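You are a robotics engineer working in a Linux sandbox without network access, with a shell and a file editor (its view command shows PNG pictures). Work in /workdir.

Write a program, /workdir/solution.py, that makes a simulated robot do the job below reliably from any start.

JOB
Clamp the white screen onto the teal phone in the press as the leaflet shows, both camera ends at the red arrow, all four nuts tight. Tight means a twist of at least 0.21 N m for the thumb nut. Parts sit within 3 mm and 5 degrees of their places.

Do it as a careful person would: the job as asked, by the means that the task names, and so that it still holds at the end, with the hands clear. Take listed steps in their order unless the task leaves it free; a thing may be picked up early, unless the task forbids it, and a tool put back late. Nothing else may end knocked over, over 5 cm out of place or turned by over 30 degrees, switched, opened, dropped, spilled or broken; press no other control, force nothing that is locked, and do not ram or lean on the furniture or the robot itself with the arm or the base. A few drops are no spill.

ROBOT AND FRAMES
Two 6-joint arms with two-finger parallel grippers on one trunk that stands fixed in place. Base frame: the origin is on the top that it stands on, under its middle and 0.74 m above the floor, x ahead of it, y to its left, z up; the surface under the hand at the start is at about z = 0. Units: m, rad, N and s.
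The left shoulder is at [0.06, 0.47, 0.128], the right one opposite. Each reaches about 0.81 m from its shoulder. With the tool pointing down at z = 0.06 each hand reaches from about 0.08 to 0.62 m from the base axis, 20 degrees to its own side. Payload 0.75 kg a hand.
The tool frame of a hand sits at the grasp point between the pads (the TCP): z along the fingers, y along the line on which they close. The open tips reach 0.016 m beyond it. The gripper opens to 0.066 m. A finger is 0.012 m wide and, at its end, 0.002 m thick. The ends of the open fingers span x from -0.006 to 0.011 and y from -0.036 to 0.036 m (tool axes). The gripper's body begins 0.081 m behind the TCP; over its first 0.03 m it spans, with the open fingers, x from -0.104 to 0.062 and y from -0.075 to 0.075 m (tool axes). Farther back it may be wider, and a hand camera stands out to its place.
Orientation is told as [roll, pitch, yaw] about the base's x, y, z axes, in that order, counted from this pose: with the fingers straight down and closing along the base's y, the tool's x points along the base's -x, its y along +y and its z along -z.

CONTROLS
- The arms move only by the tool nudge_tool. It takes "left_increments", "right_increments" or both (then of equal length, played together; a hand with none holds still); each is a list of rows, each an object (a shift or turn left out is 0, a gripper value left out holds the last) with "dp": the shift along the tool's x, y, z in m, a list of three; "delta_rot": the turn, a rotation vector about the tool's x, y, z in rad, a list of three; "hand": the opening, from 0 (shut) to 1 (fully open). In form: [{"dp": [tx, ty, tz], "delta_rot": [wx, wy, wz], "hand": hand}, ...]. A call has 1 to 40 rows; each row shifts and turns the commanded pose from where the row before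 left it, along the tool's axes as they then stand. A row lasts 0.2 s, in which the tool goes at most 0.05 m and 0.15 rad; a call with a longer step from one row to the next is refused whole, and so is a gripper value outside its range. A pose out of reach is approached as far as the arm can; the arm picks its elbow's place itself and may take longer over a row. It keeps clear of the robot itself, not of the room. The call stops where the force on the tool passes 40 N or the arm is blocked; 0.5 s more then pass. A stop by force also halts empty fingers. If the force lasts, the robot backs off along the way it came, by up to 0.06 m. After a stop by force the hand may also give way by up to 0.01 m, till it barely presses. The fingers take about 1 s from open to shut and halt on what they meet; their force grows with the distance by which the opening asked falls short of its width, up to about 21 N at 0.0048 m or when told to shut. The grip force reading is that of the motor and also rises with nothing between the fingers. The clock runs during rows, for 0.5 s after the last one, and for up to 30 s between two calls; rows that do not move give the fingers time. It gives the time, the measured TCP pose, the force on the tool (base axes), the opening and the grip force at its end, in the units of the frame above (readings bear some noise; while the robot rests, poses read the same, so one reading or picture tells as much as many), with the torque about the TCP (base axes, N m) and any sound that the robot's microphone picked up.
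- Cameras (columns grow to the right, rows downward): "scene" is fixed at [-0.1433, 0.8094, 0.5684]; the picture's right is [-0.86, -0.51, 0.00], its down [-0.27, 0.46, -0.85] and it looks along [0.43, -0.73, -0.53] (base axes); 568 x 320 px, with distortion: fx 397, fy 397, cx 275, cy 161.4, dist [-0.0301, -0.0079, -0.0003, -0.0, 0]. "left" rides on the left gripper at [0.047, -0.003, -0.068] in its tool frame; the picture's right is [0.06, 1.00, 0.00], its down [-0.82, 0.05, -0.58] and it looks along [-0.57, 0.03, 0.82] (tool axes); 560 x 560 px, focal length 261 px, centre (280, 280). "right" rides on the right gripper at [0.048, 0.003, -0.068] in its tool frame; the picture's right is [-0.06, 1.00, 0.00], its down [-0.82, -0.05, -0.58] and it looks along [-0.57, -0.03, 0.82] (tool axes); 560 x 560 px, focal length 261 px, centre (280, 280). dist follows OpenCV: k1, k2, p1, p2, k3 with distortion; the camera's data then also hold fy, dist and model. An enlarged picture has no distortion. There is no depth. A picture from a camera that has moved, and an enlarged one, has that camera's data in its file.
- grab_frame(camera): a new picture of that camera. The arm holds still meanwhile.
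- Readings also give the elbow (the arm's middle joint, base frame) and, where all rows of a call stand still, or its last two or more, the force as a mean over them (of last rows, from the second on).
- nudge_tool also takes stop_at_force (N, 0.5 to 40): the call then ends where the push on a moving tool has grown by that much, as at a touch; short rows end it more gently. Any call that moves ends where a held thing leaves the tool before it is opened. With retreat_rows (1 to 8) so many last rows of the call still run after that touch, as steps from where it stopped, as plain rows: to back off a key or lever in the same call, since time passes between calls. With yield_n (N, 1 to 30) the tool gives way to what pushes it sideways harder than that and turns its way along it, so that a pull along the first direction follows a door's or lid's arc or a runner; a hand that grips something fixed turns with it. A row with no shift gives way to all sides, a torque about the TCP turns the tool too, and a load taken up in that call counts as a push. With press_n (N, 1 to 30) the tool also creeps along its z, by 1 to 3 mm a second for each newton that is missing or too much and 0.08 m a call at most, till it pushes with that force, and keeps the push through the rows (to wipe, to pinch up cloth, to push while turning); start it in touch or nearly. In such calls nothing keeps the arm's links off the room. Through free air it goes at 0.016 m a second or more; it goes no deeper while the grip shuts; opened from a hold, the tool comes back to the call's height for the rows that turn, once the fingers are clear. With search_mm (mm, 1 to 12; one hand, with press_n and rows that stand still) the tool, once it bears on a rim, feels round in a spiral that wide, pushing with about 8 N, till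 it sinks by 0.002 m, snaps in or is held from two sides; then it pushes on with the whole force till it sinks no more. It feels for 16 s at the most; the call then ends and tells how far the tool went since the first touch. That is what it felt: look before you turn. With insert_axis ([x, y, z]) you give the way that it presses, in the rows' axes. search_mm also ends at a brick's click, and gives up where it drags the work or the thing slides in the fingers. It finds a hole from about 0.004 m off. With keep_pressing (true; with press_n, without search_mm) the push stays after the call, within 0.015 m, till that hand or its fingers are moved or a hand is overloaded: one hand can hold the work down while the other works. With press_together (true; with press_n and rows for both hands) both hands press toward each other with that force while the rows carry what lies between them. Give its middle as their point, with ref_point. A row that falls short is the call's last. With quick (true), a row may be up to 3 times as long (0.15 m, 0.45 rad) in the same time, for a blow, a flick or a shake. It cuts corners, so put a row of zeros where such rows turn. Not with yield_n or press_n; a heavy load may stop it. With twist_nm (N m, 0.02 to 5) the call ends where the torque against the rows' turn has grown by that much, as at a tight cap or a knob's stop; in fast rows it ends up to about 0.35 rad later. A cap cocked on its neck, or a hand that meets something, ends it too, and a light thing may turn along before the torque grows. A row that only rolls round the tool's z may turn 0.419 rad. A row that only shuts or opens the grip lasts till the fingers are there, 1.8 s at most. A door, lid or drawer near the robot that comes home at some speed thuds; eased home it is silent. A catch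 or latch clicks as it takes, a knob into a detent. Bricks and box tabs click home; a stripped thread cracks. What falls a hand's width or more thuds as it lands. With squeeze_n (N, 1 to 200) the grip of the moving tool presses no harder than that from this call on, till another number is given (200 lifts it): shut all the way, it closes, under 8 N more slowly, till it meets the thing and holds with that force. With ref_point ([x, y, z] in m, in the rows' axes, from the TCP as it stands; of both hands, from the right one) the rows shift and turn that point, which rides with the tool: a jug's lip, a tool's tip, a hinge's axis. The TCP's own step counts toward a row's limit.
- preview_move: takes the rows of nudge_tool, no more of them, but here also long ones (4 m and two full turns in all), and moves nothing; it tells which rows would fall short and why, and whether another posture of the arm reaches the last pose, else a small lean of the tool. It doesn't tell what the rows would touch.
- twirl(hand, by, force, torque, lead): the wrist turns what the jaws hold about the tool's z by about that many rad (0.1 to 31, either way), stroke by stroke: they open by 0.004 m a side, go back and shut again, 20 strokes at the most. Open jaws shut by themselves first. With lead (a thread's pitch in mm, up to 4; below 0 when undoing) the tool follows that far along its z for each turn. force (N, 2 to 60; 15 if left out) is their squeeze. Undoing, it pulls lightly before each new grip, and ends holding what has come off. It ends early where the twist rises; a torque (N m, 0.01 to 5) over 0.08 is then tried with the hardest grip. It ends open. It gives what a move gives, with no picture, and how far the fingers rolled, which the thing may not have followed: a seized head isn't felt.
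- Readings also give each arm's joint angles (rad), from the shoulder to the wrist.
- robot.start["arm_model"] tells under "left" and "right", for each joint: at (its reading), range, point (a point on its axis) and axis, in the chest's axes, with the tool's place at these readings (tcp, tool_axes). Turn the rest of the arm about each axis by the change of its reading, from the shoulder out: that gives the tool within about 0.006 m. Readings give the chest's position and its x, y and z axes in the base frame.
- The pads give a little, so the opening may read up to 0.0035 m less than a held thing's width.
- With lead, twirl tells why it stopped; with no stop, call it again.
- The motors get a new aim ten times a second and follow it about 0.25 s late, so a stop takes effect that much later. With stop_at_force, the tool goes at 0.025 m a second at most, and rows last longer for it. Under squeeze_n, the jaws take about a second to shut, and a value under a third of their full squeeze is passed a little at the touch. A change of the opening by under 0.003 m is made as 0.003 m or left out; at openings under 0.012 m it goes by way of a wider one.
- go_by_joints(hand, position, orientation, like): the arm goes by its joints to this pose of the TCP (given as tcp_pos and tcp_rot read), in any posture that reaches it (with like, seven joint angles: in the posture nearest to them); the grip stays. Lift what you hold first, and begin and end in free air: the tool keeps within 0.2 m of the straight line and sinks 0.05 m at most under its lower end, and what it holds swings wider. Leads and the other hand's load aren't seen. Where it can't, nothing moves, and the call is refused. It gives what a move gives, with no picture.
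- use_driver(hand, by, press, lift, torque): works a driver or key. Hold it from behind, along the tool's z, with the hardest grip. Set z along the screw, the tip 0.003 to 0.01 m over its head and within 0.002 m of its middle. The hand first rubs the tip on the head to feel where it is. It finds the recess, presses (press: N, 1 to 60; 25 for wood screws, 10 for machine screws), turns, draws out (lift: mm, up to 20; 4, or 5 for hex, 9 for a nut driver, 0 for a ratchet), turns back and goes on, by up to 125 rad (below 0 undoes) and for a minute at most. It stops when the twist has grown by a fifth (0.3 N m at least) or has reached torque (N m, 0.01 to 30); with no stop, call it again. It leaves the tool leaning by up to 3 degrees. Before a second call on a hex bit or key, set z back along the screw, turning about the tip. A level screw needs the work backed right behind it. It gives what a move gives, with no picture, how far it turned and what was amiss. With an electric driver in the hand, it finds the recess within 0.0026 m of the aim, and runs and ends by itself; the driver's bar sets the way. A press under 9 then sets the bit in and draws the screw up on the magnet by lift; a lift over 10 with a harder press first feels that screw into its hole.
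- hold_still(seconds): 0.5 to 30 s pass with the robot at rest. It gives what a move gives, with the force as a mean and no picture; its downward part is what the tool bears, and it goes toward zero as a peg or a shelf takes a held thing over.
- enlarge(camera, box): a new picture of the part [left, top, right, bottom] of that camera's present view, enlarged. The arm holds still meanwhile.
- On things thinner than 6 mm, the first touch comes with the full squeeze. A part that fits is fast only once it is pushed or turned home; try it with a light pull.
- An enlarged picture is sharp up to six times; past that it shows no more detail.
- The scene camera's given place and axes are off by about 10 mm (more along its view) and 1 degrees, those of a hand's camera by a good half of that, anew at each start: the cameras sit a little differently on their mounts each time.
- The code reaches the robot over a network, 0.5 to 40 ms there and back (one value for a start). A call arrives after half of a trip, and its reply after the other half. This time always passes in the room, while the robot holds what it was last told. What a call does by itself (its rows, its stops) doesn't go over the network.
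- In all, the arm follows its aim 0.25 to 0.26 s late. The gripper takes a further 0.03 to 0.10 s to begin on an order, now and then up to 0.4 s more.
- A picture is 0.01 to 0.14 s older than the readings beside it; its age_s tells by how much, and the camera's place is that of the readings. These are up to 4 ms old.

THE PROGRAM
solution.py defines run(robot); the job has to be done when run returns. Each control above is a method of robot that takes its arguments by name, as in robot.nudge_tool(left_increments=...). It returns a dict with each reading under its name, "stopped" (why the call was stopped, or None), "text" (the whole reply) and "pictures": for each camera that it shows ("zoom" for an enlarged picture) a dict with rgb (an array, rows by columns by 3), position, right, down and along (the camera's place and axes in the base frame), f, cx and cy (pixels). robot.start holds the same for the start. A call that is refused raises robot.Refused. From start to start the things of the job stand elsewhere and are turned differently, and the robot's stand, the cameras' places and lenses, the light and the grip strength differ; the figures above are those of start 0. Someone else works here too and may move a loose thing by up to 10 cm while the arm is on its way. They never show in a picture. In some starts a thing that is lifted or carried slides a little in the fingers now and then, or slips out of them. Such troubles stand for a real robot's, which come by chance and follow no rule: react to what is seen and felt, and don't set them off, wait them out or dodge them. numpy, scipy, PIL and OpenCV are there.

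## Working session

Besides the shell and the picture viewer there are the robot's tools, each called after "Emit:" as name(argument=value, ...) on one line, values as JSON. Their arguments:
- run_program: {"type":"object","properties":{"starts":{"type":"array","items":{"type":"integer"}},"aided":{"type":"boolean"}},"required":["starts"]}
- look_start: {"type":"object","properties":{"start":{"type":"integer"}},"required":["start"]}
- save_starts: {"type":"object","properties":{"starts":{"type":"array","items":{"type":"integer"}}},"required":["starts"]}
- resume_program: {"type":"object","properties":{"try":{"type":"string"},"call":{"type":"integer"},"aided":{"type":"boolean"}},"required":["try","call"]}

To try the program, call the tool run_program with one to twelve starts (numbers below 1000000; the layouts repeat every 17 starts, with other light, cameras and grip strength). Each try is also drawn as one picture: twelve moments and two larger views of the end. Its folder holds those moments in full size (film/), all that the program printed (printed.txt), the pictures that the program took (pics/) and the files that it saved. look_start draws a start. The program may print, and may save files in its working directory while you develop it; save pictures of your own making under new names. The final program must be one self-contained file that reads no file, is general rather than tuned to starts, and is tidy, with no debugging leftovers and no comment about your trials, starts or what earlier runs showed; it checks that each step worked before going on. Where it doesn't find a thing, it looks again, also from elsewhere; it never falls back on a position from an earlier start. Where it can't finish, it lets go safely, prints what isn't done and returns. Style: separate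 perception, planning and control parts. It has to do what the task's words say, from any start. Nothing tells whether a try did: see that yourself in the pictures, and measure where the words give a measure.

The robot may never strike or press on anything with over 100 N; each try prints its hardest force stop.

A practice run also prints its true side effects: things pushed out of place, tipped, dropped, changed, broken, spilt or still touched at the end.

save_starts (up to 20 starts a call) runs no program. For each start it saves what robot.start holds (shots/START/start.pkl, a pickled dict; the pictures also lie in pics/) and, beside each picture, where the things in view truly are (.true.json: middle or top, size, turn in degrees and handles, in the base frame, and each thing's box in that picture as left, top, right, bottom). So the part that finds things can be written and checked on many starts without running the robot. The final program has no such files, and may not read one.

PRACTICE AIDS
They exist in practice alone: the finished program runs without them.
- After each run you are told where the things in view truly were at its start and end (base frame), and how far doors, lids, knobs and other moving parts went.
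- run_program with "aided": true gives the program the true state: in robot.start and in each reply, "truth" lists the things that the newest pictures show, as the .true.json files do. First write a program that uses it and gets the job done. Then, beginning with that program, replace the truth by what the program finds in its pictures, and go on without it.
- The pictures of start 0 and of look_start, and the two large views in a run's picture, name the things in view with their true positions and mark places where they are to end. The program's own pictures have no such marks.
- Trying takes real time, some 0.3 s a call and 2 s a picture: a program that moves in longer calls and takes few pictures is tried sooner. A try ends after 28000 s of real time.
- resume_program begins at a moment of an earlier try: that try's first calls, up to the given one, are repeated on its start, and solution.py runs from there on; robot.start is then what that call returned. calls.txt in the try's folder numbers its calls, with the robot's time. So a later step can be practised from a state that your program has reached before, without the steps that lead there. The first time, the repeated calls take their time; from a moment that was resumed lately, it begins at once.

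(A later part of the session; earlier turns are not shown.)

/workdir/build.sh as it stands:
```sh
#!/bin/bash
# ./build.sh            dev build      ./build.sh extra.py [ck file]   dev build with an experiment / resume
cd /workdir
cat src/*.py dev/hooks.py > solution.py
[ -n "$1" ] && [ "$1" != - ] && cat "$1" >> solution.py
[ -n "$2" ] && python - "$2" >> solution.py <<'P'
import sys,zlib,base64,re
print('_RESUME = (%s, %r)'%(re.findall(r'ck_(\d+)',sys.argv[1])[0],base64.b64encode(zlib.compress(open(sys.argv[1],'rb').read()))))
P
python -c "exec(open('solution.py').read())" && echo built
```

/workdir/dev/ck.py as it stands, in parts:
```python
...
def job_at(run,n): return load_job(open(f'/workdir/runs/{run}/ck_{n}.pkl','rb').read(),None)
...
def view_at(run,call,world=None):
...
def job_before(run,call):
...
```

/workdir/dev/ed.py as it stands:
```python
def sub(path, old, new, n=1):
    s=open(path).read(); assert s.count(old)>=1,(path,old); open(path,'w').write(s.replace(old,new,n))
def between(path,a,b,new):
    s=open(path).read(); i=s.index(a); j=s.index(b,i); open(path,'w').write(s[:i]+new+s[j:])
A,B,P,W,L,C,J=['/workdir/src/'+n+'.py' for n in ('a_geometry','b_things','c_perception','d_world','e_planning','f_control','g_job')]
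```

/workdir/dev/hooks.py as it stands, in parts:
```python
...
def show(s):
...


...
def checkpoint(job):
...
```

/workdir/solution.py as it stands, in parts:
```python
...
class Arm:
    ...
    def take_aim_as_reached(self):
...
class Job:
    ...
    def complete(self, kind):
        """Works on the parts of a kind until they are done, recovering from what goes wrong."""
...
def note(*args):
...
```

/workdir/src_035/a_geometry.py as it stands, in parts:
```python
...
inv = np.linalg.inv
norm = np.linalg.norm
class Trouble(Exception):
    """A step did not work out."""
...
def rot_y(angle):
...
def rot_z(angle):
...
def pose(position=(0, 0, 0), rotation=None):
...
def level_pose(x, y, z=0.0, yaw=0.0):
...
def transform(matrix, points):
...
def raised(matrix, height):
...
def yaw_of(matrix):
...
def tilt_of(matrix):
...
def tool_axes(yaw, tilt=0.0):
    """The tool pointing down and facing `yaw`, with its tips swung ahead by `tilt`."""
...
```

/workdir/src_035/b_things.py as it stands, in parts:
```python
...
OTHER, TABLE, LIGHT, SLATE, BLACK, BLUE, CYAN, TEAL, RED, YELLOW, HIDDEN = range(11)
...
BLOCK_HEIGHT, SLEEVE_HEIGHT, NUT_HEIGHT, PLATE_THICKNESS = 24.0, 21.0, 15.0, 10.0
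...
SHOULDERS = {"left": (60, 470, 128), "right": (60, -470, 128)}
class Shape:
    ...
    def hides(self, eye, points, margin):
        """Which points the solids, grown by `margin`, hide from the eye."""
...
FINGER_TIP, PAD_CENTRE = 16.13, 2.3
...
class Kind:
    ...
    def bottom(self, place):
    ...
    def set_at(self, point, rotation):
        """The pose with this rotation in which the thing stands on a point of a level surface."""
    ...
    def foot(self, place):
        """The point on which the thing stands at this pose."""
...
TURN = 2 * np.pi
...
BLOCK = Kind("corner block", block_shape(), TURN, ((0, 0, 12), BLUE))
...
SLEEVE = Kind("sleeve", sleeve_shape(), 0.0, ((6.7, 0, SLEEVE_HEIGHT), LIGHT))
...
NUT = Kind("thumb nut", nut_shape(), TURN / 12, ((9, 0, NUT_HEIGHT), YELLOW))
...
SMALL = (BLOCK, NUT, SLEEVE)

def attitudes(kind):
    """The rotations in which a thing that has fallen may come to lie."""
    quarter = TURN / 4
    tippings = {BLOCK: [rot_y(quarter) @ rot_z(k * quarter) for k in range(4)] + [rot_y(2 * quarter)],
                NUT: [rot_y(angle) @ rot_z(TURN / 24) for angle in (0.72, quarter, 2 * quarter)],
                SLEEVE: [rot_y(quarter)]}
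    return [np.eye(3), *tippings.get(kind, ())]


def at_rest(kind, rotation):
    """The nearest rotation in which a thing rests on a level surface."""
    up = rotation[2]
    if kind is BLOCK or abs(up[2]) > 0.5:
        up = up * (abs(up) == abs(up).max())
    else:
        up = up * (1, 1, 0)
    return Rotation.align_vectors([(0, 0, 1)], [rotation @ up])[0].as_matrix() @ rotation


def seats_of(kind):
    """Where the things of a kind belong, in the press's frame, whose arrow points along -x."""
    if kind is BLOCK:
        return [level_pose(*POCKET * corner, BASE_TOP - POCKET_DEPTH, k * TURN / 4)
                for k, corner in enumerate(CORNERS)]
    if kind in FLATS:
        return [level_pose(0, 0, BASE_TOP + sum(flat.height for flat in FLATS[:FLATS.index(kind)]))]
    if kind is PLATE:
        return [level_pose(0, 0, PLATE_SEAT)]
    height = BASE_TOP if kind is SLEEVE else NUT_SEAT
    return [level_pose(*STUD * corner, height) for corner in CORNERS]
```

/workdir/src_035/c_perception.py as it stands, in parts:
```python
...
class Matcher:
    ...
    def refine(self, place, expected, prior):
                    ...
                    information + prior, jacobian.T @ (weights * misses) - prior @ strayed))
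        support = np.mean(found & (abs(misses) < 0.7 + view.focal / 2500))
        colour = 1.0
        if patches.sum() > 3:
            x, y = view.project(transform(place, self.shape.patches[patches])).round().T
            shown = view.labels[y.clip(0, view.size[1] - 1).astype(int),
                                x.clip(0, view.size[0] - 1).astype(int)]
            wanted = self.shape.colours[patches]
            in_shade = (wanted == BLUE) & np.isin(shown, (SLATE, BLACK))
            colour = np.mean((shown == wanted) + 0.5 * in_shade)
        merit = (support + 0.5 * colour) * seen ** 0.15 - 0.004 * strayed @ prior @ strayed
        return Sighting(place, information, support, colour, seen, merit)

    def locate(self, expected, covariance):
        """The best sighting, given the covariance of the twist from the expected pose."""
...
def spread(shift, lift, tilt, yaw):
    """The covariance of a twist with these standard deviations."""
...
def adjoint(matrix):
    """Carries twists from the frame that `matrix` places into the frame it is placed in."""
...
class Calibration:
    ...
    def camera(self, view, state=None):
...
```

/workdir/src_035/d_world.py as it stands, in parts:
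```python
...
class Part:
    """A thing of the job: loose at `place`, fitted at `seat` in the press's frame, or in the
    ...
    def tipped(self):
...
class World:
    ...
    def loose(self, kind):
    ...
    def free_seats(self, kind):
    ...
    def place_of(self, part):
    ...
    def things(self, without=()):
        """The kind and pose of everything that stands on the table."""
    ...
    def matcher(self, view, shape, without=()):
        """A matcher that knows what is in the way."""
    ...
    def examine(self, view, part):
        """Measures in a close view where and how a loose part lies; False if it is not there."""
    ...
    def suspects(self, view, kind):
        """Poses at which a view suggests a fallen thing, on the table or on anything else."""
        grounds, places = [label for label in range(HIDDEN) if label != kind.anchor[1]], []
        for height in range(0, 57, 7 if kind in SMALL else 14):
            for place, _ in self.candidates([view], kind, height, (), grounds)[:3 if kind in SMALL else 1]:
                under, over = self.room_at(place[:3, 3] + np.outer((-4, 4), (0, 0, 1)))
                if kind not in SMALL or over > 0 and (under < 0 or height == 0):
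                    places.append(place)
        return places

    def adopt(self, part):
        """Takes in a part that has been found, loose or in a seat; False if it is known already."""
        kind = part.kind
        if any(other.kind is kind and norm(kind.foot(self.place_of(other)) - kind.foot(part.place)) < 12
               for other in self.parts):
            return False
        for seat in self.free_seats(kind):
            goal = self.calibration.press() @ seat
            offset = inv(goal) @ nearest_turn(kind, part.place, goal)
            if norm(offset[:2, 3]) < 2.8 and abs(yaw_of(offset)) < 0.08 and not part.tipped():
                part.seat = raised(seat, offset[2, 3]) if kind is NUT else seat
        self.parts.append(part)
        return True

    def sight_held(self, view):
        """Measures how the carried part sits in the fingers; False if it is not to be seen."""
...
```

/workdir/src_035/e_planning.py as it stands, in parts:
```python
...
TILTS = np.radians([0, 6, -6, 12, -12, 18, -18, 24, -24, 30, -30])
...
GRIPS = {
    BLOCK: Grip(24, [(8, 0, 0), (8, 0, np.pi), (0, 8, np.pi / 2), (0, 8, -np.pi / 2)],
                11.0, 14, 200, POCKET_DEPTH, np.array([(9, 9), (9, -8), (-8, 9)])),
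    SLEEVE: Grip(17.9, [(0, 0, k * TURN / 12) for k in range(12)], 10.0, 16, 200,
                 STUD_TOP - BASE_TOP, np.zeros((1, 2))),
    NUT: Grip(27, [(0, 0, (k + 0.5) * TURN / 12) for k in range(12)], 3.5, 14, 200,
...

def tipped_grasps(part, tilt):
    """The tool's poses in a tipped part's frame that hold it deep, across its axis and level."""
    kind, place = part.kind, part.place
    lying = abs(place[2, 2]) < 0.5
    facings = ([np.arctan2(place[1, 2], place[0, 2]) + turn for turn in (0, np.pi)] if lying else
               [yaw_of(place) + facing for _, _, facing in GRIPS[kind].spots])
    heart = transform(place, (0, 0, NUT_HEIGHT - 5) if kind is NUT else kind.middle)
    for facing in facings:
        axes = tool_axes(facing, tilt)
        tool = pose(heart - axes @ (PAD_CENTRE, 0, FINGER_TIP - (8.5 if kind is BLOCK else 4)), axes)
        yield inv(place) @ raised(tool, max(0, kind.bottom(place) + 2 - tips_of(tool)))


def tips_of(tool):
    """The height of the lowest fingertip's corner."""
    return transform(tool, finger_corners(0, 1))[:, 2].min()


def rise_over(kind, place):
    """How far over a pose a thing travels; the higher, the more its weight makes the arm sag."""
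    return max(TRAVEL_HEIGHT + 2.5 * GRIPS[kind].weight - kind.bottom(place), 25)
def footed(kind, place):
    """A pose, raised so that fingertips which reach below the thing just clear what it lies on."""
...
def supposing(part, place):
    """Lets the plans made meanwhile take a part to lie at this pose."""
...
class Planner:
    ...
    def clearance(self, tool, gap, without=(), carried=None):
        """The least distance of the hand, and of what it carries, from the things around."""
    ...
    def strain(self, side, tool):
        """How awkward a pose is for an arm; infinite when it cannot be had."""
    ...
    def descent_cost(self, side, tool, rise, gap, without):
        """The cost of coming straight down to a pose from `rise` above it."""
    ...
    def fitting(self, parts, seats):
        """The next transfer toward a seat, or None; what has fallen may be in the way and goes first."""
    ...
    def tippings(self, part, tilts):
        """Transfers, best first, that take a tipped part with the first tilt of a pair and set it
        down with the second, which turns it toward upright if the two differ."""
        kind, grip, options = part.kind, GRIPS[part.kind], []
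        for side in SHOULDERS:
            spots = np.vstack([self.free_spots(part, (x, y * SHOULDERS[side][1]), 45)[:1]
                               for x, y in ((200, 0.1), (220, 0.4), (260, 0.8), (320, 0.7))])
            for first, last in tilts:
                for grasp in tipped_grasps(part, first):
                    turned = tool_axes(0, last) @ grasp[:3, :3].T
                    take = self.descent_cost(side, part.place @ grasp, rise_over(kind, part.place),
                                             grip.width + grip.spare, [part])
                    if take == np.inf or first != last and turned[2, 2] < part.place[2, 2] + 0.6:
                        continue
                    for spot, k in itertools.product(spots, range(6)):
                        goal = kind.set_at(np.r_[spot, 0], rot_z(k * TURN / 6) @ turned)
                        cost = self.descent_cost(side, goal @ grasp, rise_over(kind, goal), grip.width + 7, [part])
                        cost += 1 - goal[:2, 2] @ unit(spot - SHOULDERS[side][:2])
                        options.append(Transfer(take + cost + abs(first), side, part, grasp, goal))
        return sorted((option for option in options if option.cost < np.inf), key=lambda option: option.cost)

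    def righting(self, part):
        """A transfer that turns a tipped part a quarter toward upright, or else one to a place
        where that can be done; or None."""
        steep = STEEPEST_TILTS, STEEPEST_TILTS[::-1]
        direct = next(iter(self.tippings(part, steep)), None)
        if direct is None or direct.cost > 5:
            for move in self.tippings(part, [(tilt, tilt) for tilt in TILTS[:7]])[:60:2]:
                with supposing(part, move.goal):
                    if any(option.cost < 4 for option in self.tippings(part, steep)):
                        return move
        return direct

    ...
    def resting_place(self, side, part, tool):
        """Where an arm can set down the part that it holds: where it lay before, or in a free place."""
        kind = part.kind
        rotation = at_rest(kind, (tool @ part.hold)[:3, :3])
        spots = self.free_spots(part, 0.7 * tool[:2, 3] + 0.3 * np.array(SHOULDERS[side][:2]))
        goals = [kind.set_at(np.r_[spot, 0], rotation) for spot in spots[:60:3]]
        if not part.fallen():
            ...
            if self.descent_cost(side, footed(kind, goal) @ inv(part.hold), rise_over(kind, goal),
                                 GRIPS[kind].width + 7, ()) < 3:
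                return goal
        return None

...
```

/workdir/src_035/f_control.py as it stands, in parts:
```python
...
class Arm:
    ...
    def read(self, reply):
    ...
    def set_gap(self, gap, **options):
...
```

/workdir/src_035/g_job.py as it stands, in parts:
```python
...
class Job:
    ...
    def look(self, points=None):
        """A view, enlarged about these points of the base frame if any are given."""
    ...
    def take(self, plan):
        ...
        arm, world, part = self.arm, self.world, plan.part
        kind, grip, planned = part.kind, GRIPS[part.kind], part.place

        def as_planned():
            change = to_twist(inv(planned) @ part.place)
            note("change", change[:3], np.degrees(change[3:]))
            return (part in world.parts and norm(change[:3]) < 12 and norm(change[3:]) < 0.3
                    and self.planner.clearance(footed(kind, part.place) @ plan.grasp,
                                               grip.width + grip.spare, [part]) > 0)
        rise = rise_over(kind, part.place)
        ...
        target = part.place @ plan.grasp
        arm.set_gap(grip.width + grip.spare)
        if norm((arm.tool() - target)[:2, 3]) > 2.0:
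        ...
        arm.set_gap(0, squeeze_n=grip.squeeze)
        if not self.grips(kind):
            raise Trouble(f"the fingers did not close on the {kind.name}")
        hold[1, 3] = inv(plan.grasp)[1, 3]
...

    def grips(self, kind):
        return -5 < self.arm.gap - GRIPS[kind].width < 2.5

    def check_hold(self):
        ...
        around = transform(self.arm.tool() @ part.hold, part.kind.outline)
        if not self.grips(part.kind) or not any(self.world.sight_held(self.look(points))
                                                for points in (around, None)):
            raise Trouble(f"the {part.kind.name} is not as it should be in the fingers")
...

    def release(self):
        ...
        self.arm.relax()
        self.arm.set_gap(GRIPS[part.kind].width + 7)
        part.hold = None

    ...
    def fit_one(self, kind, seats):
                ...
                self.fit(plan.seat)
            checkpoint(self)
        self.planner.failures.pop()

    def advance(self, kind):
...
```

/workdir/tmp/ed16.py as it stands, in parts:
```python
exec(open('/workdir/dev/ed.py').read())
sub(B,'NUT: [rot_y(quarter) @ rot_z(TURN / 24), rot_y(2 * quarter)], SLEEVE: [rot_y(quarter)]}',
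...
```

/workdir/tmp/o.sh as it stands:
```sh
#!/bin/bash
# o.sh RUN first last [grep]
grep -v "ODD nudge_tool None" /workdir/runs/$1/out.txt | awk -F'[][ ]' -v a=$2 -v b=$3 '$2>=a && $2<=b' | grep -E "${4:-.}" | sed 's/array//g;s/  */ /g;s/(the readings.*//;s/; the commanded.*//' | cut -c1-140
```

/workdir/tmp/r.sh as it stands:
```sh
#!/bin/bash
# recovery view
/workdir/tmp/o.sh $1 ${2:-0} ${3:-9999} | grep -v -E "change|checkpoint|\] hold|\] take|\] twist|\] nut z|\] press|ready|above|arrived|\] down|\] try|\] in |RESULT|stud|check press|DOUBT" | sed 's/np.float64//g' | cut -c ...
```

View /workdir/tmp/a.png

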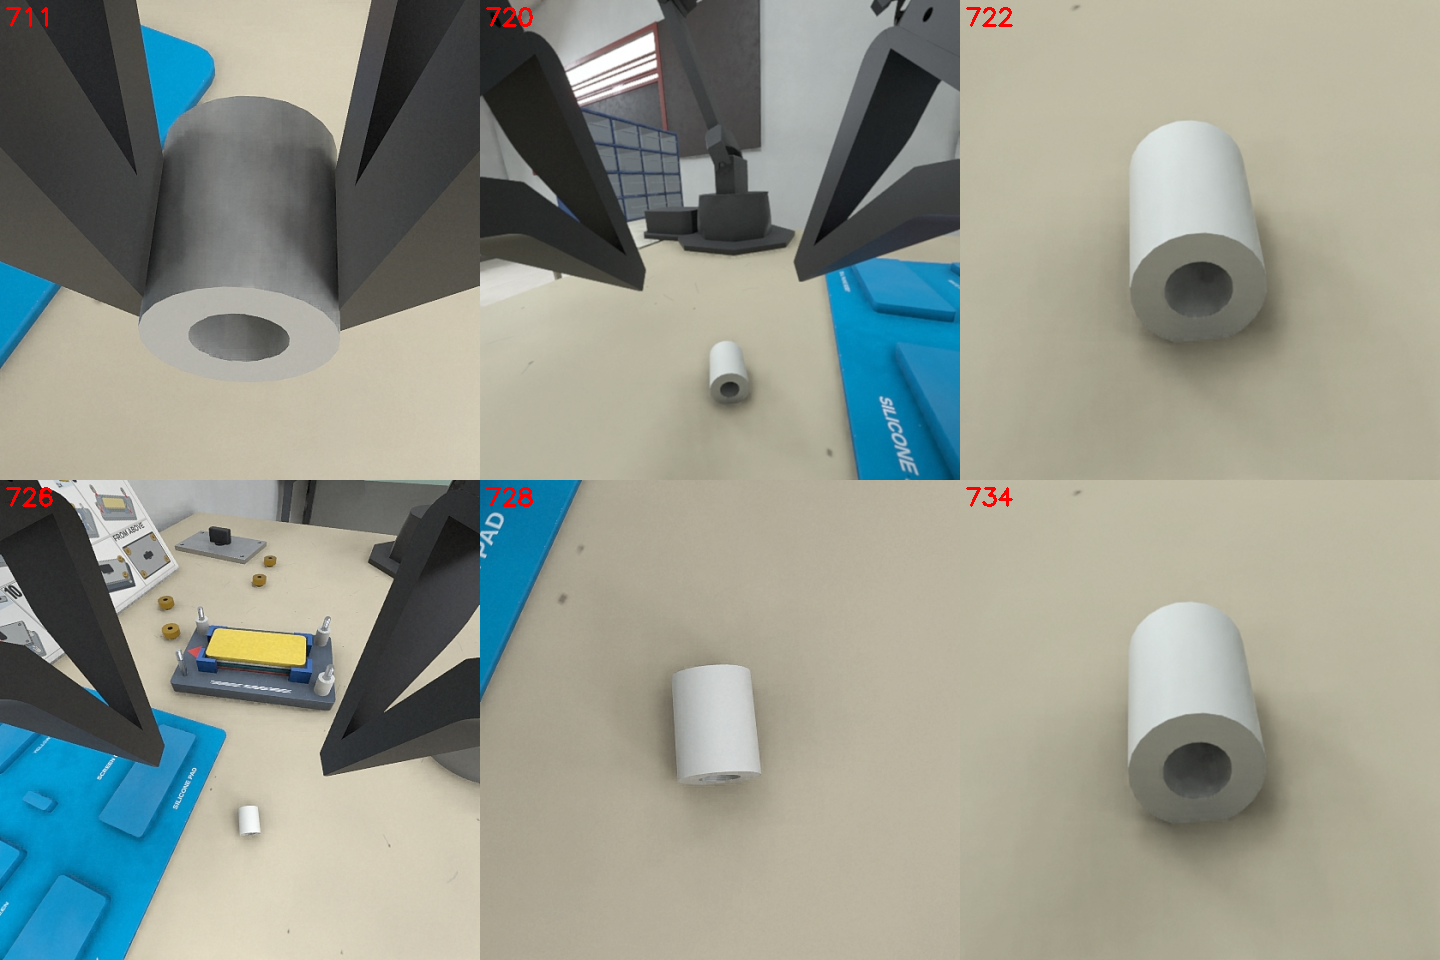

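```bash
cd /workdir && cat dev/rl.py | head -40; cat > tmp/s1.py <<'E'
exec(open('/workdir/dev/ck.py').read())
run='035_start22'
job=job_before(run,722);w=job.world
part=[p for p in w.loose(SLEEVE)][0]
for c in (722,734):
    v=view_at(run,c,w)
    m=w.matcher(v,SLEEVE.shape,[part]);cam=w.calibration.camera(v)
    turn=adjoint(pose(rotation=part.place[:3,:3].T))
    s=m.locate(inv(cam)@part.place,turn@spread(3,1.5,.06,.15)@turn.T)
    print(show(s))
E
python tmp/s1.py
```

```text
# read a run's log
exec(open('/workdir/dev/off.py').read())
def load(run):
    out=[];f=open(f'/workdir/runs/{run}/log.pkl','rb')
    while True:
        try: out.append(pickle.load(f))
        except EOFError: return out
def pic(r):
    p=list(r['pictures'].values())[0];return {**p,'rgb':cv2.imdecode(np.frombuffer(p['rgb'],'u1'),1)}
def joints(log,side):
    aim=rdt(log[0][2],side);out=[]
    for i,(n,kw,r) in enumerate(log):
        if n!='nudge_tool' or side+'_increments' not in kw: continue
        for row in kw[side+'_increments']: aim=aim@from_twist(np.r_[np.array(row.get('dp',(0,0,0)))*1e3,row.get('delta_rot',(0,0,0))])
        M=rdt(r,side)
        out.append((i,len(kw[side+'_increments']),LK[side].inverse(aim),LK[side].inverse(M),aim,M,r))
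        if r['stopped']: aim=M
    return out
sup 0.96 col 0.23 seen 1.00
sup 0.94 col 0.23 seen 1.00
```

```bash
cd /workdir && cat > tmp/e1.py <<'E'
exec(open('/workdir/dev/ed.py').read())
sub(P,"in_shade = (wanted == BLUE) & np.isin(shown, (SLATE, BLACK))",
 "in_shade = ((wanted == BLUE) & np.isin(shown, (SLATE, BLACK))\n                        | (wanted == LIGHT) & (shown == TABLE))")
between(B,"def attitudes(kind):","def seats_of(kind):",'''def attitudes(kind):
    """The rotations in which a thing that has fallen may come to lie."""
    on_side, upside_down = rot_y(TURN / 4), rot_y(TURN / 2)
    corner_up = rot_y(2.186) @ rot_z(3 * TURN / 8)
    tippings = {BLOCK: [*(on_side @ rot_z(k * TURN / 4) for k in range(4)), upside_down, corner_up],
                NUT: [tipping @ rot_z(TURN / 24) for tipping in (rot_y(0.72), on_side, upside_down)],
                SLEEVE: [on_side]}
    return [np.eye(3), *tippings.get(kind, ())]


def at_rest(kind, rotation):
    """The nearest rotation in which a thing rests on a level surface."""
    up = rotation[2]
    if kind is BLOCK:
        up = max((attitude[2] for attitude in attitudes(kind)), key=up.dot)
    else:
        up = up * ((0, 0, 1) if abs(up[2]) > 0.5 else (1, 1, 0))
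    return Rotation.align_vectors([(0, 0, 1)], [rotation @ up])[0].as_matrix() @ rotation


''')
between(L,"def tipped_grasps(part, tilt):","def tips_of(tool):",'''def tipped_grasps(part, tilt):
    """The tool's poses in a tipped part's frame that hold it deep and level."""
    kind, place = part.kind, part.place
    if abs(place[2, 2]) < 0.66:
        facings = np.arctan2(place[1, 2], place[0, 2]) + np.arange(4) * TURN / 4
    else:
        facings = [yaw_of(place) + facing for _, _, facing in GRIPS[kind].spots]
    heart = transform(place, (0, 0, NUT_HEIGHT - 5) if kind is NUT else kind.middle)
    for facing in facings:
        axes = tool_axes(facing, tilt)
        tool = pose(heart - axes @ (PAD_CENTRE, 0, FINGER_TIP - (8.5 if kind is BLOCK else 4)), axes)
        yield inv(place) @ raised(tool, max(0, kind.bottom(place) + 2 - tips_of(tool)))


def breadth(kind, hold):
    """How wide a thing is between the fingers when it has this pose in the tool's frame."""
    return np.ptp(transform(hold, kind.shape.corners)[:, 1]) if kind in SMALL else GRIPS[kind].width


''')
sub(L,'''                    turned = tool_axes(0, last) @ grasp[:3, :3].T
                    take = self.descent_cost(side, part.place @ grasp, rise_over(kind, part.place),
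                                             grip.width + grip.spare, [part])
                    if take == np.inf or first != last and turned[2, 2] < part.place[2, 2] + 0.6:
                        continue
''','''                    turned, width = tool_axes(0, last) @ grasp[:3, :3].T, breadth(kind, inv(grasp))
                    take = self.descent_cost(side, part.place @ grasp, rise_over(kind, part.place),
                                             width + grip.spare, [part])
                    if take == np.inf or first != last and turned[2, 2] < part.place[2, 2] + 0.6:
                        continue
''')
sub(L,"rise_over(kind, goal), grip.width + 7, [part])","rise_over(kind, goal), width + 7, [part])")
sub(L,"                                 GRIPS[kind].width + 7, ()) < 3:","                                 breadth(kind, part.hold) + 7, ()) < 3:")
sub(L,"for tilt in TILTS[:7]])[:60:2]:","for tilt in TILTS])[:90:3]:")
sub(J,'''        kind, grip, planned = part.kind, GRIPS[part.kind], part.place

''','''        kind, grip, planned = part.kind, GRIPS[part.kind], part.place
        opening = breadth(kind, inv(plan.grasp)) + grip.spare

''')
sub(J,'''                    and self.planner.clearance(footed(kind, part.place) @ plan.grasp,
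                                               grip.width + grip.spare, [part]) > 0)''','''                    and self.planner.clearance(footed(kind, part.place) @ plan.grasp, opening, [part]) > 0)''')
sub(J,"        arm.set_gap(grip.width + grip.spare)","        arm.set_gap(opening)")
sub(J,'''        if not self.grips(kind):
            raise Trouble(f"the fingers did not close on the {kind.name}")''','''        if not self.grips(kind, hold):
            raise Trouble(f"the fingers did not close on the {kind.name}")''')
sub(J,'''    def grips(self, kind):
        return -5 < self.arm.gap - GRIPS[kind].width < 2.5
''','''    def grips(self, kind, hold=None):
        """Whether the fingers stand as far apart as they should on a thing."""
        widths = [GRIPS[kind].width] + ([] if hold is None else [breadth(kind, hold)])
        return min(widths) - 5 < self.arm.gap < max(widths) + 2.5
''')
sub(J,"if not self.grips(part.kind) or not any(self.world.sight_held(self.look(points))\n                                                for points in (around, None)):",
 "if not self.grips(part.kind, part.hold) or not any(\n                self.world.sight_held(self.look(points)) for points in (around, None)):")
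sub(J,"self.arm.set_gap(GRIPS[part.kind].width + 7)","self.arm.set_gap(breadth(part.kind, part.hold) + 7)")
sub(J,'''            checkpoint(self)
        self.planner.failures.pop()''','''            self.planner.failures.pop()
            checkpoint(self)''')
sub(W,'''        if any(other.kind is kind and norm(kind.foot(self.place_of(other)) - kind.foot(part.place)) < 12
               for other in self.parts):''','''        if any(other.kind is kind and norm(kind.foot(self.place_of(other)) - kind.foot(part.place)) < 14
               for other in self.parts):''')
sub(W,'''                if kind not in SMALL or over > 0 and (under < 0 or height == 0):
                    places.append(place)
        return places
''','''                if kind not in SMALL or (over > 0 and (under < 0 or height == 0)
                                         and not self.explains(view, kind, place)):
                    places.append(place)
        return places

    def explains(self, view, kind, place):
        """Whether a known thing of this kind stands on the line of sight through a pose."""
        eye = self.calibration.camera(view)[:3, 3]
        beyond = eye + 2 * (transform(place, [kind.anchor[0]]) - eye)
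        return any(kind.shape.hides(transform(inv(other), eye), transform(inv(other), beyond), 1.0)[0]
                   for same, other in self.things() if same is kind)
''')
E
python tmp/e1.py && ./build.sh && bash tmp/r.sh 035_start32 130 260 | head -50;  bash tmp/r.sh 035_start29 180 300 | head -40; ls runs/035_start{22,27,29,32}/ck*
```

```text
built
[137 230s] PLAN corner block left cost 1.95 tilt 24 seat [352.33 103.19]
[154 266s] TROUBLE injected drop
[161 277s] search corner block [353.68 102.54]
[161 277s] suspect corner block [352. 102. 14.]
[163 279s] FOUND sup 0.83 col 1.00 seen 1.00 (([352.87, 101.97, 12.83]), ([-0.05, -0.87, 0.49]))
[163 279s] PLAN corner block right cost 2.62 tilt 30 seat [282.16 -2.95]
[193 342s] TROUBLE no arm can bring a corner block to its seat
[199 350s] search corner block [282.17 -3.07]
[199 350s] NEW sleeve [301.83 347.34 0. ]
[201 352s] FOUND None None
[201 352s] suspect corner block [284. -2. 14.]
[203 356s] suspect corner block [332. -10. 14.]
[205 357s] suspect corner block [302. 112. 14.]
[207 359s] suspect corner block [282. -4. 21.]
[209 360s] FOUND sup 0.97 col 1.00 seen 0.74 (([282.24, -3.37, 13.06]), ([-0.03, 0. , 1. ]))
[209 360s] suspect corner block [330. -12. 21.]
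[211 376s] FOUND sup 0.93 col 1.00 seen 0.80 (([332.17, -11.69, 12.91]), ([0., 0., 1.]))
[211 376s] suspect corner block [300. 104. 21.]
[213 393s] FOUND sup 0.93 col 0.97 seen 0.79 (([302.33, 111.46, 13.05]), ([-0., -0., 1.]))
[216 413s] search corner block [220. -80.]
[216 413s] suspect corner block [304. 110. 14.]
[218 415s] suspect corner block [332. -8. 14.]
[220 416s] suspect corner block [284. -0. 14.]
[222 418s] suspect corner block [300. 100. 21.]
[224 419s] FOUND sup 0.72 col 0.97 seen 0.99 (([300.11, 105.64, 16.91]), ([-0.01, 0.01, 1. ]))
[224 419s] suspect corner block [282. -4. 21.]
[226 435s] FOUND sup 0.94 col 0.96 seen 0.76 (([281.7 , -3.55, 12.95]), ([0., 0., 1.]))
[226 435s] suspect corner block [328. -12. 21.]
[228 451s] FOUND sup 0.86 col 0.96 seen 0.79 (([331.72, -12.15, 13.17]), ([0., 0., 1.]))
[232 477s] search corner block [220. 80.]
[232 477s] suspect corner block [330. -10. 14.]
[234 480s] suspect corner block [288. -4. 14.]
[236 481s] suspect corner block [306. 112. 14.]
[238 482s] suspect corner block [326. -4. 21.]
[240 483s] FOUND sup 0.97 col 0.95 seen 0.87 (([331.99, -11.21, 13.09]), ([0., 0., 1.]))
[240 483s] suspect corner block [284. 2. 21.]
[242 499s] FOUND sup 0.99 col 0.93 seen 0.79 (([281.85, -2.85, 12.8 ]), ([0., 0., 1.]))
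[242 499s] suspect corner block [304. 112. 21.]
[244 514s] FOUND sup 0.96 col 0.94 seen 0.79 (([302.41, 111.99, 13.34]), ([-0., 0., 1.]))
[248 538s] search corner block [380. -80.]
[248 538s] suspect corner block [282. -0. 14.]
[250 540s] suspect corner block [328. -8. 14.]
[252 541s] FOUND None None
[252 541s] suspect corner block [282. -4. 21.]
[254 554s] FOUND sup 1.00 col 1.00 seen 0.58 (([282.44, -3.33, 13.07]), ([-0., 0., 1.]))
[254 554s] suspect corner block [330. -12. 21.]
[256 569s] FOUND None None
[256 569s] suspect corner block [290. -16. 35.]
[258 583s] FOUND None None
[258 583s] suspect corner block [334. -20. 35.]
[192 279s] PLAN corner block right cost 0.31 tilt 0 table [180. 0.]
[210 310s] TROUBLE injected drop
[217 320s] search corner block [ 69.68 -167.55]
[217 320s] NEW corner block [ 51.64 -48.23 0. ]
[219 322s] FOUND sup 0.82 col 0.83 seen 1.00 (([ 52.01, -50.39, -2.11]), ([-0.02, 1. , 0.02]))
[219 322s] TROUBLE no arm can bring a corner block to its seat
[228 351s] search corner block [321.95 -5.28]
[228 351s] suspect corner block [374. -18. 14.]
[230 353s] suspect corner block [324. -18. 14.]
[232 354s] suspect corner block [372. 94. 14.]
[234 355s] suspect corner block [324. -18. 21.]
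[236 356s] FOUND sup 0.98 col 1.00 seen 0.64 (([322.71, -19.05, 12.84]), ([0. , 0.01, 1. ]))
[236 356s] suspect corner block [370. -16. 21.]
[238 372s] FOUND sup 0.98 col 0.97 seen 0.80 (([373.02, -19.24, 12.72]), ([0.01, 0.01, 1. ]))
[238 372s] suspect corner block [370. 90. 21.]
[240 389s] FOUND sup 0.96 col 0.97 seen 0.85 (([373.47, 96.65, 13.08]), ([0.01, 0. , 1. ]))
[243 408s] search corner block [380. -80.]
[243 408s] NEW thumb nut [226. -36.7 0. ]
[245 410s] suspect corner block [374. -14. 14.]
[247 411s] suspect corner block [322. -16. 14.]
[249 412s] suspect corner block [374. 90. 14.]
[251 413s] FOUND sup 0.87 col 0.97 seen 0.77 (([373.59, 95.69, 13.25]), ([0.01, 0. , 1. ]))
[251 413s] suspect corner block [374. -18. 21.]
[253 430s] FOUND sup 0.74 col 0.94 seen 0.83 (([372.81, -21.17, 16.11]), ([ 0.01, -0.01, 1. ]))
[253 430s] suspect corner block [374. 88. 21.]
[255 446s] FOUND sup 0.84 col 0.97 seen 0.77 (([373.68, 95.77, 13.44]), ([0.01, 0.01, 1. ]))
[255 446s] suspect corner block [326. -18. 21.]
[257 463s] FOUND sup 0.97 col 1.00 seen 0.66 (([323.16, -18.84, 12.42]), ([-0. , -0.01, 1. ]))
[257 463s] suspect corner block [370. -26. 35.]
[259 479s] FOUND sup 0.64 col 0.94 seen 1.00 (([371.62, -27.02, 27.24]), ([0.02, 0.05, 1. ]))
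[259 479s] PLAN corner block right cost 0.49 tilt 12 table [180. 0.]
[262 501s] NEW corner block [ 72.6 -50.58 0. ]
[264 504s] FOUND sup 0.79 col 1.00 seen 1.00 (([ 67.71, -50.03, -1.23]), ([-0.01, 0.38, -0.93]))
[266 520s] FOUND None None
[266 520s] TROUBLE no arm can bring a corner block to its seat
[272 545s] search corner block [373.6 -23.12]
[272 545s] suspect corner block [374. -18. 14.]
[274 547s] suspect corner block [324. -16. 14.]
[276 548s] suspect corner block [372. 94. 14.]
[278 549s] suspect corner block [372. -20. 21.]
runs/035_start22/ck_108.pkl
runs/035_start22/ck_110.pkl
runs/035_start22/ck_260.pkl
runs/035_start22/ck_285.pkl
runs/035_start22/ck_315.pkl
runs/035_start22/ck_317.pkl
runs/035_start22/ck_344.pkl
runs/035_start22/ck_346.pkl
runs/035_start22/ck_380.pkl
runs/035_start22/ck_382.pkl
runs/035_start22/ck_435.pkl
runs/035_start22/ck_437.pkl
runs/035_start22/ck_465.pkl
runs/035_start22/ck_467.pkl
runs/035_start22/ck_498.pkl
runs/035_start22/ck_500.pkl
runs/035_start22/ck_527.pkl
runs/035_start22/ck_529.pkl
runs/035_start22/ck_557.pkl
runs/035_start22/ck_559.pkl
runs/035_start22/ck_589.pkl
runs/035_start22/ck_591.pkl
runs/035_start22/ck_620.pkl
runs/035_start22/ck_622.pkl
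runs/035_start22/ck_654.pkl
runs/035_start22/ck_656.pkl
runs/035_start22/ck_716.pkl
runs/035_start22/ck_75.pkl
runs/035_start27/ck_169.pkl
runs/035_start27/ck_171.pkl
runs/035_start27/ck_203.pkl
runs/035_start27/ck_205.pkl
runs/035_start27/ck_236.pkl
runs/035_start27/ck_238.pkl
runs/035_start27/ck_63.pkl
runs/035_start29/ck_127.pkl
runs/035_start29/ck_129.pkl
runs/035_start29/ck_161.pkl
runs/035_start29/ck_163.pkl
runs/035_start29/ck_190.pkl
runs/035_start29/ck_192.pkl
runs/035_start29/ck_63.pkl
runs/035_start32/ck_102.pkl
runs/035_start32/ck_104.pkl
runs/035_start32/ck_135.pkl
runs/035_start32/ck_137.pkl
runs/035_start32/ck_191.pkl
runs/035_start32/ck_193.pkl
runs/035_start32/ck_69.pkl
```

```bash
cd /workdir && cat > tmp/s2.py <<'E'
exec(open('/workdir/dev/ck.py').read())
import time
for run,ck,c,p0,h in (('035_start32',137,163,(352,102),14),('035_start29',192,219,(51.6,-48.2),0)):
    job=job_at(run,ck);w=job.world;pl=job.planner
    # remove the carried block
    plan=pl.fitting(w.loose(BLOCK),w.free_seats(BLOCK));w.parts.remove(plan.part)
    v=view_at(run,c,w)
    part=Part(BLOCK,level_pose(*p0,h));t=time.time()
    print(w.examine(v,part),time.time()-t);w.parts.append(part)
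    print(part.place)
    t=time.time();r=pl.righting(part);print(run,r and (r.side,r.cost,np.degrees(np.pi-tilt_of(part.place@r.grasp)),r.goal[:3,3]),time.time()-t)
    for side in SHOULDERS:
      for tilt in TILTS:
        print(side,round(np.degrees(tilt)),[(round(pl.clearance(part.place@g,breadth(BLOCK,inv(g))+14,[part]),1),round(pl.strain(side,part.place@g),1), round(pl.descent_cost(side,part.place@g,60,breadth(BLOCK,inv(g))+14,[part]),1)) for g in tipped_grasps(part,tilt)])
E
python tmp/s2.py | sed 's/np.float64//g'
```

```text
[0 0s] DOUBT corner block None
[0 0s] FOUND sup 0.83 col 1.00 seen 1.00 (array([352.87, 101.97,  12.83]), array([-0.05, -0.87,  0.49]))
True 15.696311950683594
[[ -0.84   0.3    0.45 347.53]
 [ -0.53  -0.39  -0.75 110.94]
 [ -0.05  -0.87   0.49  23.83]
 [  0.     0.     0.     1.  ]]
035_start32 None 3.7044804096221924
left 0 [((-1.8), (0.0), inf), ((3.8), (0.1), (0.2)), ((-1.9), inf, inf), ((3.8), (0.1), (0.3))]
left 6 [((-2.3), (0.0), inf), ((3.3), (0.1), (0.5)), ((-2.5), inf, inf), ((3.3), (0.1), (0.5))]
left -6 [((-2.7), (0.0), inf), ((3.3), (0.1), (0.4)), ((-1.9), inf, inf), ((3.3), (0.1), (0.5))]
left 12 [((-2.3), (0.0), inf), ((2.9), (0.1), (0.7)), ((-1.7), inf, inf), ((2.9), (0.1), (0.8))]
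left -12 [((-0.9), (0.0), inf), ((2.9), (0.1), (0.7)), ((-2.5), (0.8), inf), ((2.9), (0.1), (0.7))]
left 18 [((-2.0), (0.0), inf), ((2.7), (0.1), (0.9)), ((-1.8), inf, inf), ((2.7), (0.2), (1.0))]
left -18 [((1.1), (0.0), (3.2)), ((2.7), (0.1), (0.9)), ((-1.1), (0.7), inf), ((2.7), (0.1), (0.9))]
left 24 [((-2.8), (0.0), inf), ((2.5), (0.1), (1.1)), ((-0.5), inf, inf), ((2.5), (0.2), (1.1))]
left -24 [((2.5), (0.4), (2.2)), ((-1.0), (0.0), inf), ((-2.7), (0.7), inf), ((2.5), (0.1), (1.1))]
left 30 [((-1.3), (0.0), inf), ((2.5), (0.1), (1.2)), ((1.5), inf, inf), ((2.5), (0.2), (1.2))]
left -30 [((2.5), (1.7), inf), ((-12.4), (0.0), inf), ((-1.9), (0.6), inf), ((1.7), (0.1), (2.0))]
right 0 [((-1.8), inf, inf), ((3.8), inf, inf), ((-1.9), inf, inf), ((3.8), inf, inf)]
right 6 [((-2.3), inf, inf), ((3.3), inf, inf), ((-2.5), inf, inf), ((3.3), inf, inf)]
right -6 [((-2.7), inf, inf), ((3.3), inf, inf), ((-1.9), inf, inf), ((3.3), inf, inf)]
right 12 [((-2.3), inf, inf), ((2.9), inf, inf), ((-1.7), inf, inf), ((2.9), inf, inf)]
right -12 [((-0.9), inf, inf), ((2.9), inf, inf), ((-2.5), inf, inf), ((2.9), inf, inf)]
right 18 [((-2.0), inf, inf), ((2.7), (5.8), inf), ((-1.8), inf, inf), ((2.7), inf, inf)]
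right -18 [((1.1), inf, inf), ((2.7), inf, inf), ((-1.1), inf, inf), ((2.7), (4.7), inf)]
right 24 [((-2.8), inf, inf), ((2.5), (1.8), (5.0)), ((-0.5), inf, inf), ((2.5), inf, inf)]
right -24 [((2.5), inf, inf), ((-1.0), inf, inf), ((-2.7), inf, inf), ((2.5), (1.6), (4.4))]
right 30 [((-1.3), inf, inf), ((2.5), (0.5), (2.3)), ((1.5), inf, inf), ((2.5), inf, inf)]
right -30 [((2.5), (5.5), inf), ((-12.4), inf, inf), ((-1.9), inf, inf), ((1.7), (0.5), (3.1))]
[0 0s] DOUBT corner block sup 0.65 col 0.92 seen 1.00
[0 0s] FOUND sup 0.82 col 0.83 seen 1.00 (array([ 52.02, -50.45,  -2.06]), array([-0.02,  1.  ,  0.02]))
True 16.390281677246094
[[  0.12   0.    -0.99  63.94]
 [ -0.99  -0.    -0.12 -49.02]
 [ -0.     1.     0.    10.51]
 [  0.     0.     0.     1.  ]]
035_start29 None 0.2191019058227539
left 0 [((-44.5), (0.1), inf), ((-41.9), (0.0), inf), ((-43.4), (0.1), inf), ((-46.5), inf, inf)]
left 6 [((-37.2), (0.1), inf), ((-55.4), (0.0), inf), ((-43.7), (0.1), inf), ((-45.6), inf, inf)]
left -6 [((-44.3), (0.1), inf), ((-39.6), (0.1), inf), ((-34.1), (0.1), inf), ((-55.5), inf, inf)]
left 12 [((-34.4), (0.1), inf), ((-54.3), (0.0), inf), ((-44.5), (0.1), inf), ((-45.8), inf, inf)]
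left -12 [((-44.8), (0.1), inf), ((-36.7), (0.9), inf), ((-29.0), (0.1), inf), ((-55.1), inf, inf)]
left 18 [((-35.1), (0.1), inf), ((-55.2), (0.0), inf), ((-44.7), (0.1), inf), ((-45.2), inf, inf)]
left -18 [((-45.3), (0.1), inf), ((-32.2), (3.5), inf), ((-27.9), (0.1), inf), ((-55.4), (0.8), inf)]
left 24 [((-35.5), (0.1), inf), ((-55.3), (0.0), inf), ((-44.4), (0.2), inf), ((-45.8), inf, inf)]
left -24 [((-45.0), (0.1), inf), ((-25.4), inf, inf), ((-24.7), (0.1), inf), ((-53.0), (0.7), inf)]
left 30 [((-35.4), (0.1), inf), ((-55.5), (0.0), inf), ((-43.8), (0.2), inf), ((-45.4), inf, inf)]
left -30 [((-44.1), (0.1), inf), ((-18.3), inf, inf), ((-19.2), (0.1), inf), ((-54.8), (0.6), inf)]
right 0 [((-44.5), (0.1), inf), ((-41.9), inf, inf), ((-43.4), (0.1), inf), ((-46.5), (0.0), inf)]
right 6 [((-37.2), (0.1), inf), ((-55.4), inf, inf), ((-43.7), (0.1), inf), ((-45.6), (0.0), inf)]
right -6 [((-44.3), (0.1), inf), ((-39.6), inf, inf), ((-34.1), (0.1), inf), ((-55.5), (0.0), inf)]
right 12 [((-34.4), (0.1), inf), ((-54.3), inf, inf), ((-44.5), (0.1), inf), ((-45.8), (0.0), inf)]
right -12 [((-44.8), (0.1), inf), ((-36.7), inf, inf), ((-29.0), (0.1), inf), ((-55.1), (0.0), inf)]
right 18 [((-35.1), (0.2), inf), ((-55.2), inf, inf), ((-44.7), (0.1), inf), ((-45.2), (0.0), inf)]
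right -18 [((-45.3), (0.1), inf), ((-32.2), inf, inf), ((-27.9), (0.1), inf), ((-55.4), (0.0), inf)]
right 24 [((-35.5), (0.2), inf), ((-55.3), inf, inf), ((-44.4), (0.2), inf), ((-45.8), (0.0), inf)]
right -24 [((-45.0), (0.1), inf), ((-25.4), inf, inf), ((-24.7), (0.0), inf), ((-53.0), (0.0), inf)]
right 30 [((-35.4), (0.2), inf), ((-55.5), inf, inf), ((-43.8), (0.2), inf), ((-45.4), inf, inf)]
right -30 [((-44.1), (0.0), inf), ((-18.3), inf, inf), ((-19.2), (0.0), inf), ((-54.8), (0.0), inf)]
```

```bash
cd /workdir && cat > tmp/e1.py <<'E'
exec(open('/workdir/dev/ed.py').read())
sub(L,'''                with supposing(part, move.goal):
                    if any(option.cost < 4 for option in self.tippings(part, steep)):''','''                with supposing(part, part.kind.set_at(part.kind.foot(move.goal),
                                                      at_rest(part.kind, move.goal[:3, :3]))):
                    if not part.tipped() or any(way.cost < 4 for way in self.tippings(part, steep)):''')
sub(L,"turned[2, 2] < part.place[2, 2] + 0.6:","turned[2, 2] < min(part.place[2, 2] + 0.6, 0.9):")
E
python tmp/e1.py && ./build.sh && python tmp/s2.py | grep 035_; bash tmp/r.sh 035_start27 236 330 | head -40;  bash tmp/r.sh 035_start22 108 200 | head -40
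```

```text
built
035_start32 ('right', np.float64(5.603914987302841), np.float64(43.0), array([ 255.98, -380.  ,    4.23])) 3.8859267234802246
035_start29 None 0.23578262329101562
[238 574s] TROUBLE no arm can bring a corner block to its seat
[244 580s] search corner block [361.5 -0.28]
[244 580s] suspect corner block [364. 8. 14.]
[246 582s] suspect corner block [318. 24. 14.]
[248 584s] suspect corner block [372. 88. 14.]
[250 585s] FOUND sup 0.71 col 1.00 seen 0.99 (([375.02, 85.62, 15.15]), ([0.27, 0.77, 0.58]))
[250 585s] PLAN corner block left cost 2.34 tilt 24 table [300. 200.]
[256 614s] FOUND None None
[259 636s] search corner block [383.28 83.48]
[259 636s] suspect corner block [318. 24. 14.]
[261 639s] suspect corner block [370. 94. 14.]
[263 640s] FOUND None None
[263 640s] suspect corner block [406. 116. 14.]
[265 657s] suspect corner block [372. 96. 21.]
[267 658s] FOUND None None
[267 658s] suspect corner block [320. 28. 21.]
[269 677s] FOUND sup 0.93 col 0.97 seen 0.89 (([317.04, 23.8 , 12.73]), ([0.01, 0. , 1. ]))
[269 677s] suspect corner block [406. 116. 21.]
[271 696s] FOUND sup 0.77 col 1.00 seen 0.95 (([401.53, 116.16, 20.89]), ([0.98, 0.01, 0.21]))
[274 714s] search corner block [380. 80.]
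[274 714s] suspect corner block [376. 88. 14.]
[276 716s] FOUND None None
[276 716s] suspect corner block [318. 24. 14.]
[278 733s] suspect corner block [366. 6. 14.]
[280 734s] suspect corner block [374. 88. 21.]
[282 736s] FOUND None None
[282 736s] suspect corner block [320. 28. 21.]
[284 753s] FOUND sup 0.96 col 0.97 seen 0.89 (([317.32, 23.86, 12.52]), ([0., 0., 1.]))
[284 753s] suspect corner block [404. 116. 21.]
[286 770s] FOUND sup 0.74 col 1.00 seen 0.99 (([404.28, 115.22, 16.22]), ([ 1. , -0.06, -0.03]))
[286 770s] suspect corner block [314. 30. 35.]
[288 785s] FOUND None None
[291 804s] search corner block [380. 240.]
[291 804s] suspect corner block [414. 128. 14.]
[293 806s] FOUND sup 0.87 col 1.00 seen 0.54 (([405.36, 115.14, 12.52]), ([-0., -0., 1.]))
[293 806s] suspect corner block [414. 128. 21.]
[295 821s] FOUND sup 0.89 col 0.91 seen 0.54 (([405.17, 115.34, 13.1 ]), ([-0., -0., 1.]))
[295 821s] suspect corner block [406. 122. 35.]
[297 837s] FOUND None None
[300 854s] search corner block [540. 80.]
[110 198s] PLAN corner block right cost 0.08 tilt 0 seat [207.07 -52.09]
[126 223s] TROUBLE injected drop
[133 230s] search corner block [ 365.12 -102.95]
[133 230s] suspect corner block [ 400. -148. 0.]
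[135 233s] FOUND None None
[138 252s] search corner block [380. -80.]
[138 252s] suspect corner block [ 404. -146. 0.]
[140 254s] FOUND None None
[143 274s] search corner block [ 380. -240.]
[143 274s] NEW corner block [ 408.78 -150.81 0. ]
[145 277s] FOUND sup 0.77 col 1.00 seen 1.00 (([ 406.41, -154.65, 2.38]), ([0.02, 0.82, 0.57]))
[145 277s] PLAN corner block right cost 3.66 tilt 30 table [ 200. -140.]
[150 304s] FOUND None None
[153 322s] search corner block [ 409.17 -149.27]
[153 322s] suspect corner block [ 408. -144. 0.]
[155 324s] FOUND None None
[158 343s] search corner block [380. -80.]
[158 343s] suspect corner block [ 404. -146. 0.]
[160 346s] FOUND None None
[163 366s] search corner block [ 380. -240.]
[163 366s] suspect corner block [ 402. -154. 0.]
[165 370s] FOUND None None
[168 390s] search corner block [540. -80.]
[171 394s] search corner block [ 540. -240.]
[171 394s] suspect corner block [ 404. -150. 0.]
[173 396s] FOUND None None
[176 419s] search corner block [ 409.17 -149.27]
[176 419s] suspect corner block [ 402. -146. 0.]
[178 422s] FOUND None None
[178 422s] suspect corner block [200. -6. 14.]
[180 438s] FOUND sup 0.98 col 1.00 seen 0.78 (([192.89, -2.8 , 11.46]), ([0.01, 0. , 1. ]))
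[180 438s] suspect corner block [206. -16. 21.]
[182 452s] FOUND sup 0.85 col 0.95 seen 0.87 (([195.86, -4.93, 14.19]), ([-0., 0., 1.]))
[186 476s] search corner block [ 409.17 -149.27]
[186 476s] NEW corner block [ 400.43 -146. 0. ]
[188 479s] FOUND sup 0.81 col 0.71 seen 1.00 (([ 406.03, -146.73, -0.12]), ([ 0.57, 0.58, -0.58]))
[188 479s] PLAN corner block right cost 0.97 tilt 103 table [ 116.5 -150.9]
[193 500s] FOUND sup 0.68 col 1.00 seen 1.00 (([ 406.22, -148. , -1.41]), ([ 0.57, 0.57, -0.59]))
[196 515s] FOUND sup 0.65 col 0.98 seen 1.00 (([ 406.1 , -147.76, -0.91]), ([ 0.58, 0.57, -0.58]))
[199 534s] TROUBLE the fingers did not close on the corner block
```

```bash
cd /workdir && bash tmp/r.sh 035_start27 60 170 | head -30; cat > dev/t3.py <<'E'


def _main(job):
    world = job.world
    kind = _KIND
    plan = job.planner.fitting(world.loose(kind), world.free_seats(kind))
    world.parts.remove(plan.part)
    for arm in job.arms.values():
        arm.read(arm.robot.start)
        arm.take_aim_as_reached()
    job.arm = job.arms[plan.side]
    job.parked = set()
    job.complete(kind)
    note("DONE")
E
cat > tmp/res.sh <<'E'
#!/bin/bash
# res.sh RUN ck call KIND
cd /workdir
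(cat dev/t3.py; echo "_KIND = $4") > tmp/t3k.py
./build.sh tmp/t3k.py runs/$1/ck_$2.pkl && sed -i "s/^_RESUME = ($2,/_RESUME = ($3,/" solution.py && tail -c 300 solution.py | head -c 50; grep -o "^_RESUME = ([0-9]*" solution.py
E
chmod +x tmp/res.sh; sed -n 126,134p runs/035_start22/calls.txt | cut -c1-150; tmp/res.sh 035_start22 108 130 BLOCK
```

```text
[63 103s] stretch 540.65 [0. 0. 0. 0. 0. 0.] False
[63 103s] PLAN corner block left cost 0.05 tilt 0 seat [404.91 114.71]
[79 141s] TROUBLE injected drop
[86 150s] search corner block [406.44 120.1 ]
[86 150s] suspect corner block [374. 94. 14.]
[88 152s] FOUND None None
[88 152s] suspect corner block [374. 96. 21.]
[90 168s] FOUND None None
[93 186s] search corner block [380. 80.]
[93 186s] suspect corner block [378. 96. 14.]
[95 188s] FOUND None None
[95 188s] suspect corner block [358. 84. 14.]
[97 205s] FOUND None None
[97 205s] suspect corner block [374. 88. 21.]
[99 221s] FOUND None None
[99 221s] suspect corner block [372. 112. 21.]
[101 239s] FOUND None None
[104 259s] search corner block [380. 240.]
[107 264s] search corner block [540. 80.]
[110 268s] search corner block [540. 240.]
[113 274s] search corner block [406.44 120.1 ]
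[113 274s] suspect corner block [372. 90. 14.]
[115 276s] FOUND None None
[115 276s] suspect corner block [370. 114. 14.]
[117 293s] FOUND None None
[117 293s] suspect corner block [374. 90. 21.]
[119 310s] FOUND None None
[123 337s] search corner block [406.44 120.1 ]
[123 337s] NEW thumb nut [ 108.17 -115.5 0. ]
[125 339s] suspect corner block [374. 90. 14.]
126 222.6 s nudge_tool
127 223.5 s nudge_tool
128 224.4 s nudge_tool
129 226.1 s nudge_tool
130 227.7 s nudge_tool
131 229.2 s nudge_tool
132 229.9 s nudge_tool
133 229.9 s grab_frame
134 232.9 s nudge_tool
built
1awFHLOAwe7DtOYAOkOo6o4Gu16s/iGTYEc0mTbC2zyC8NRU/h_RESUME = (130
```

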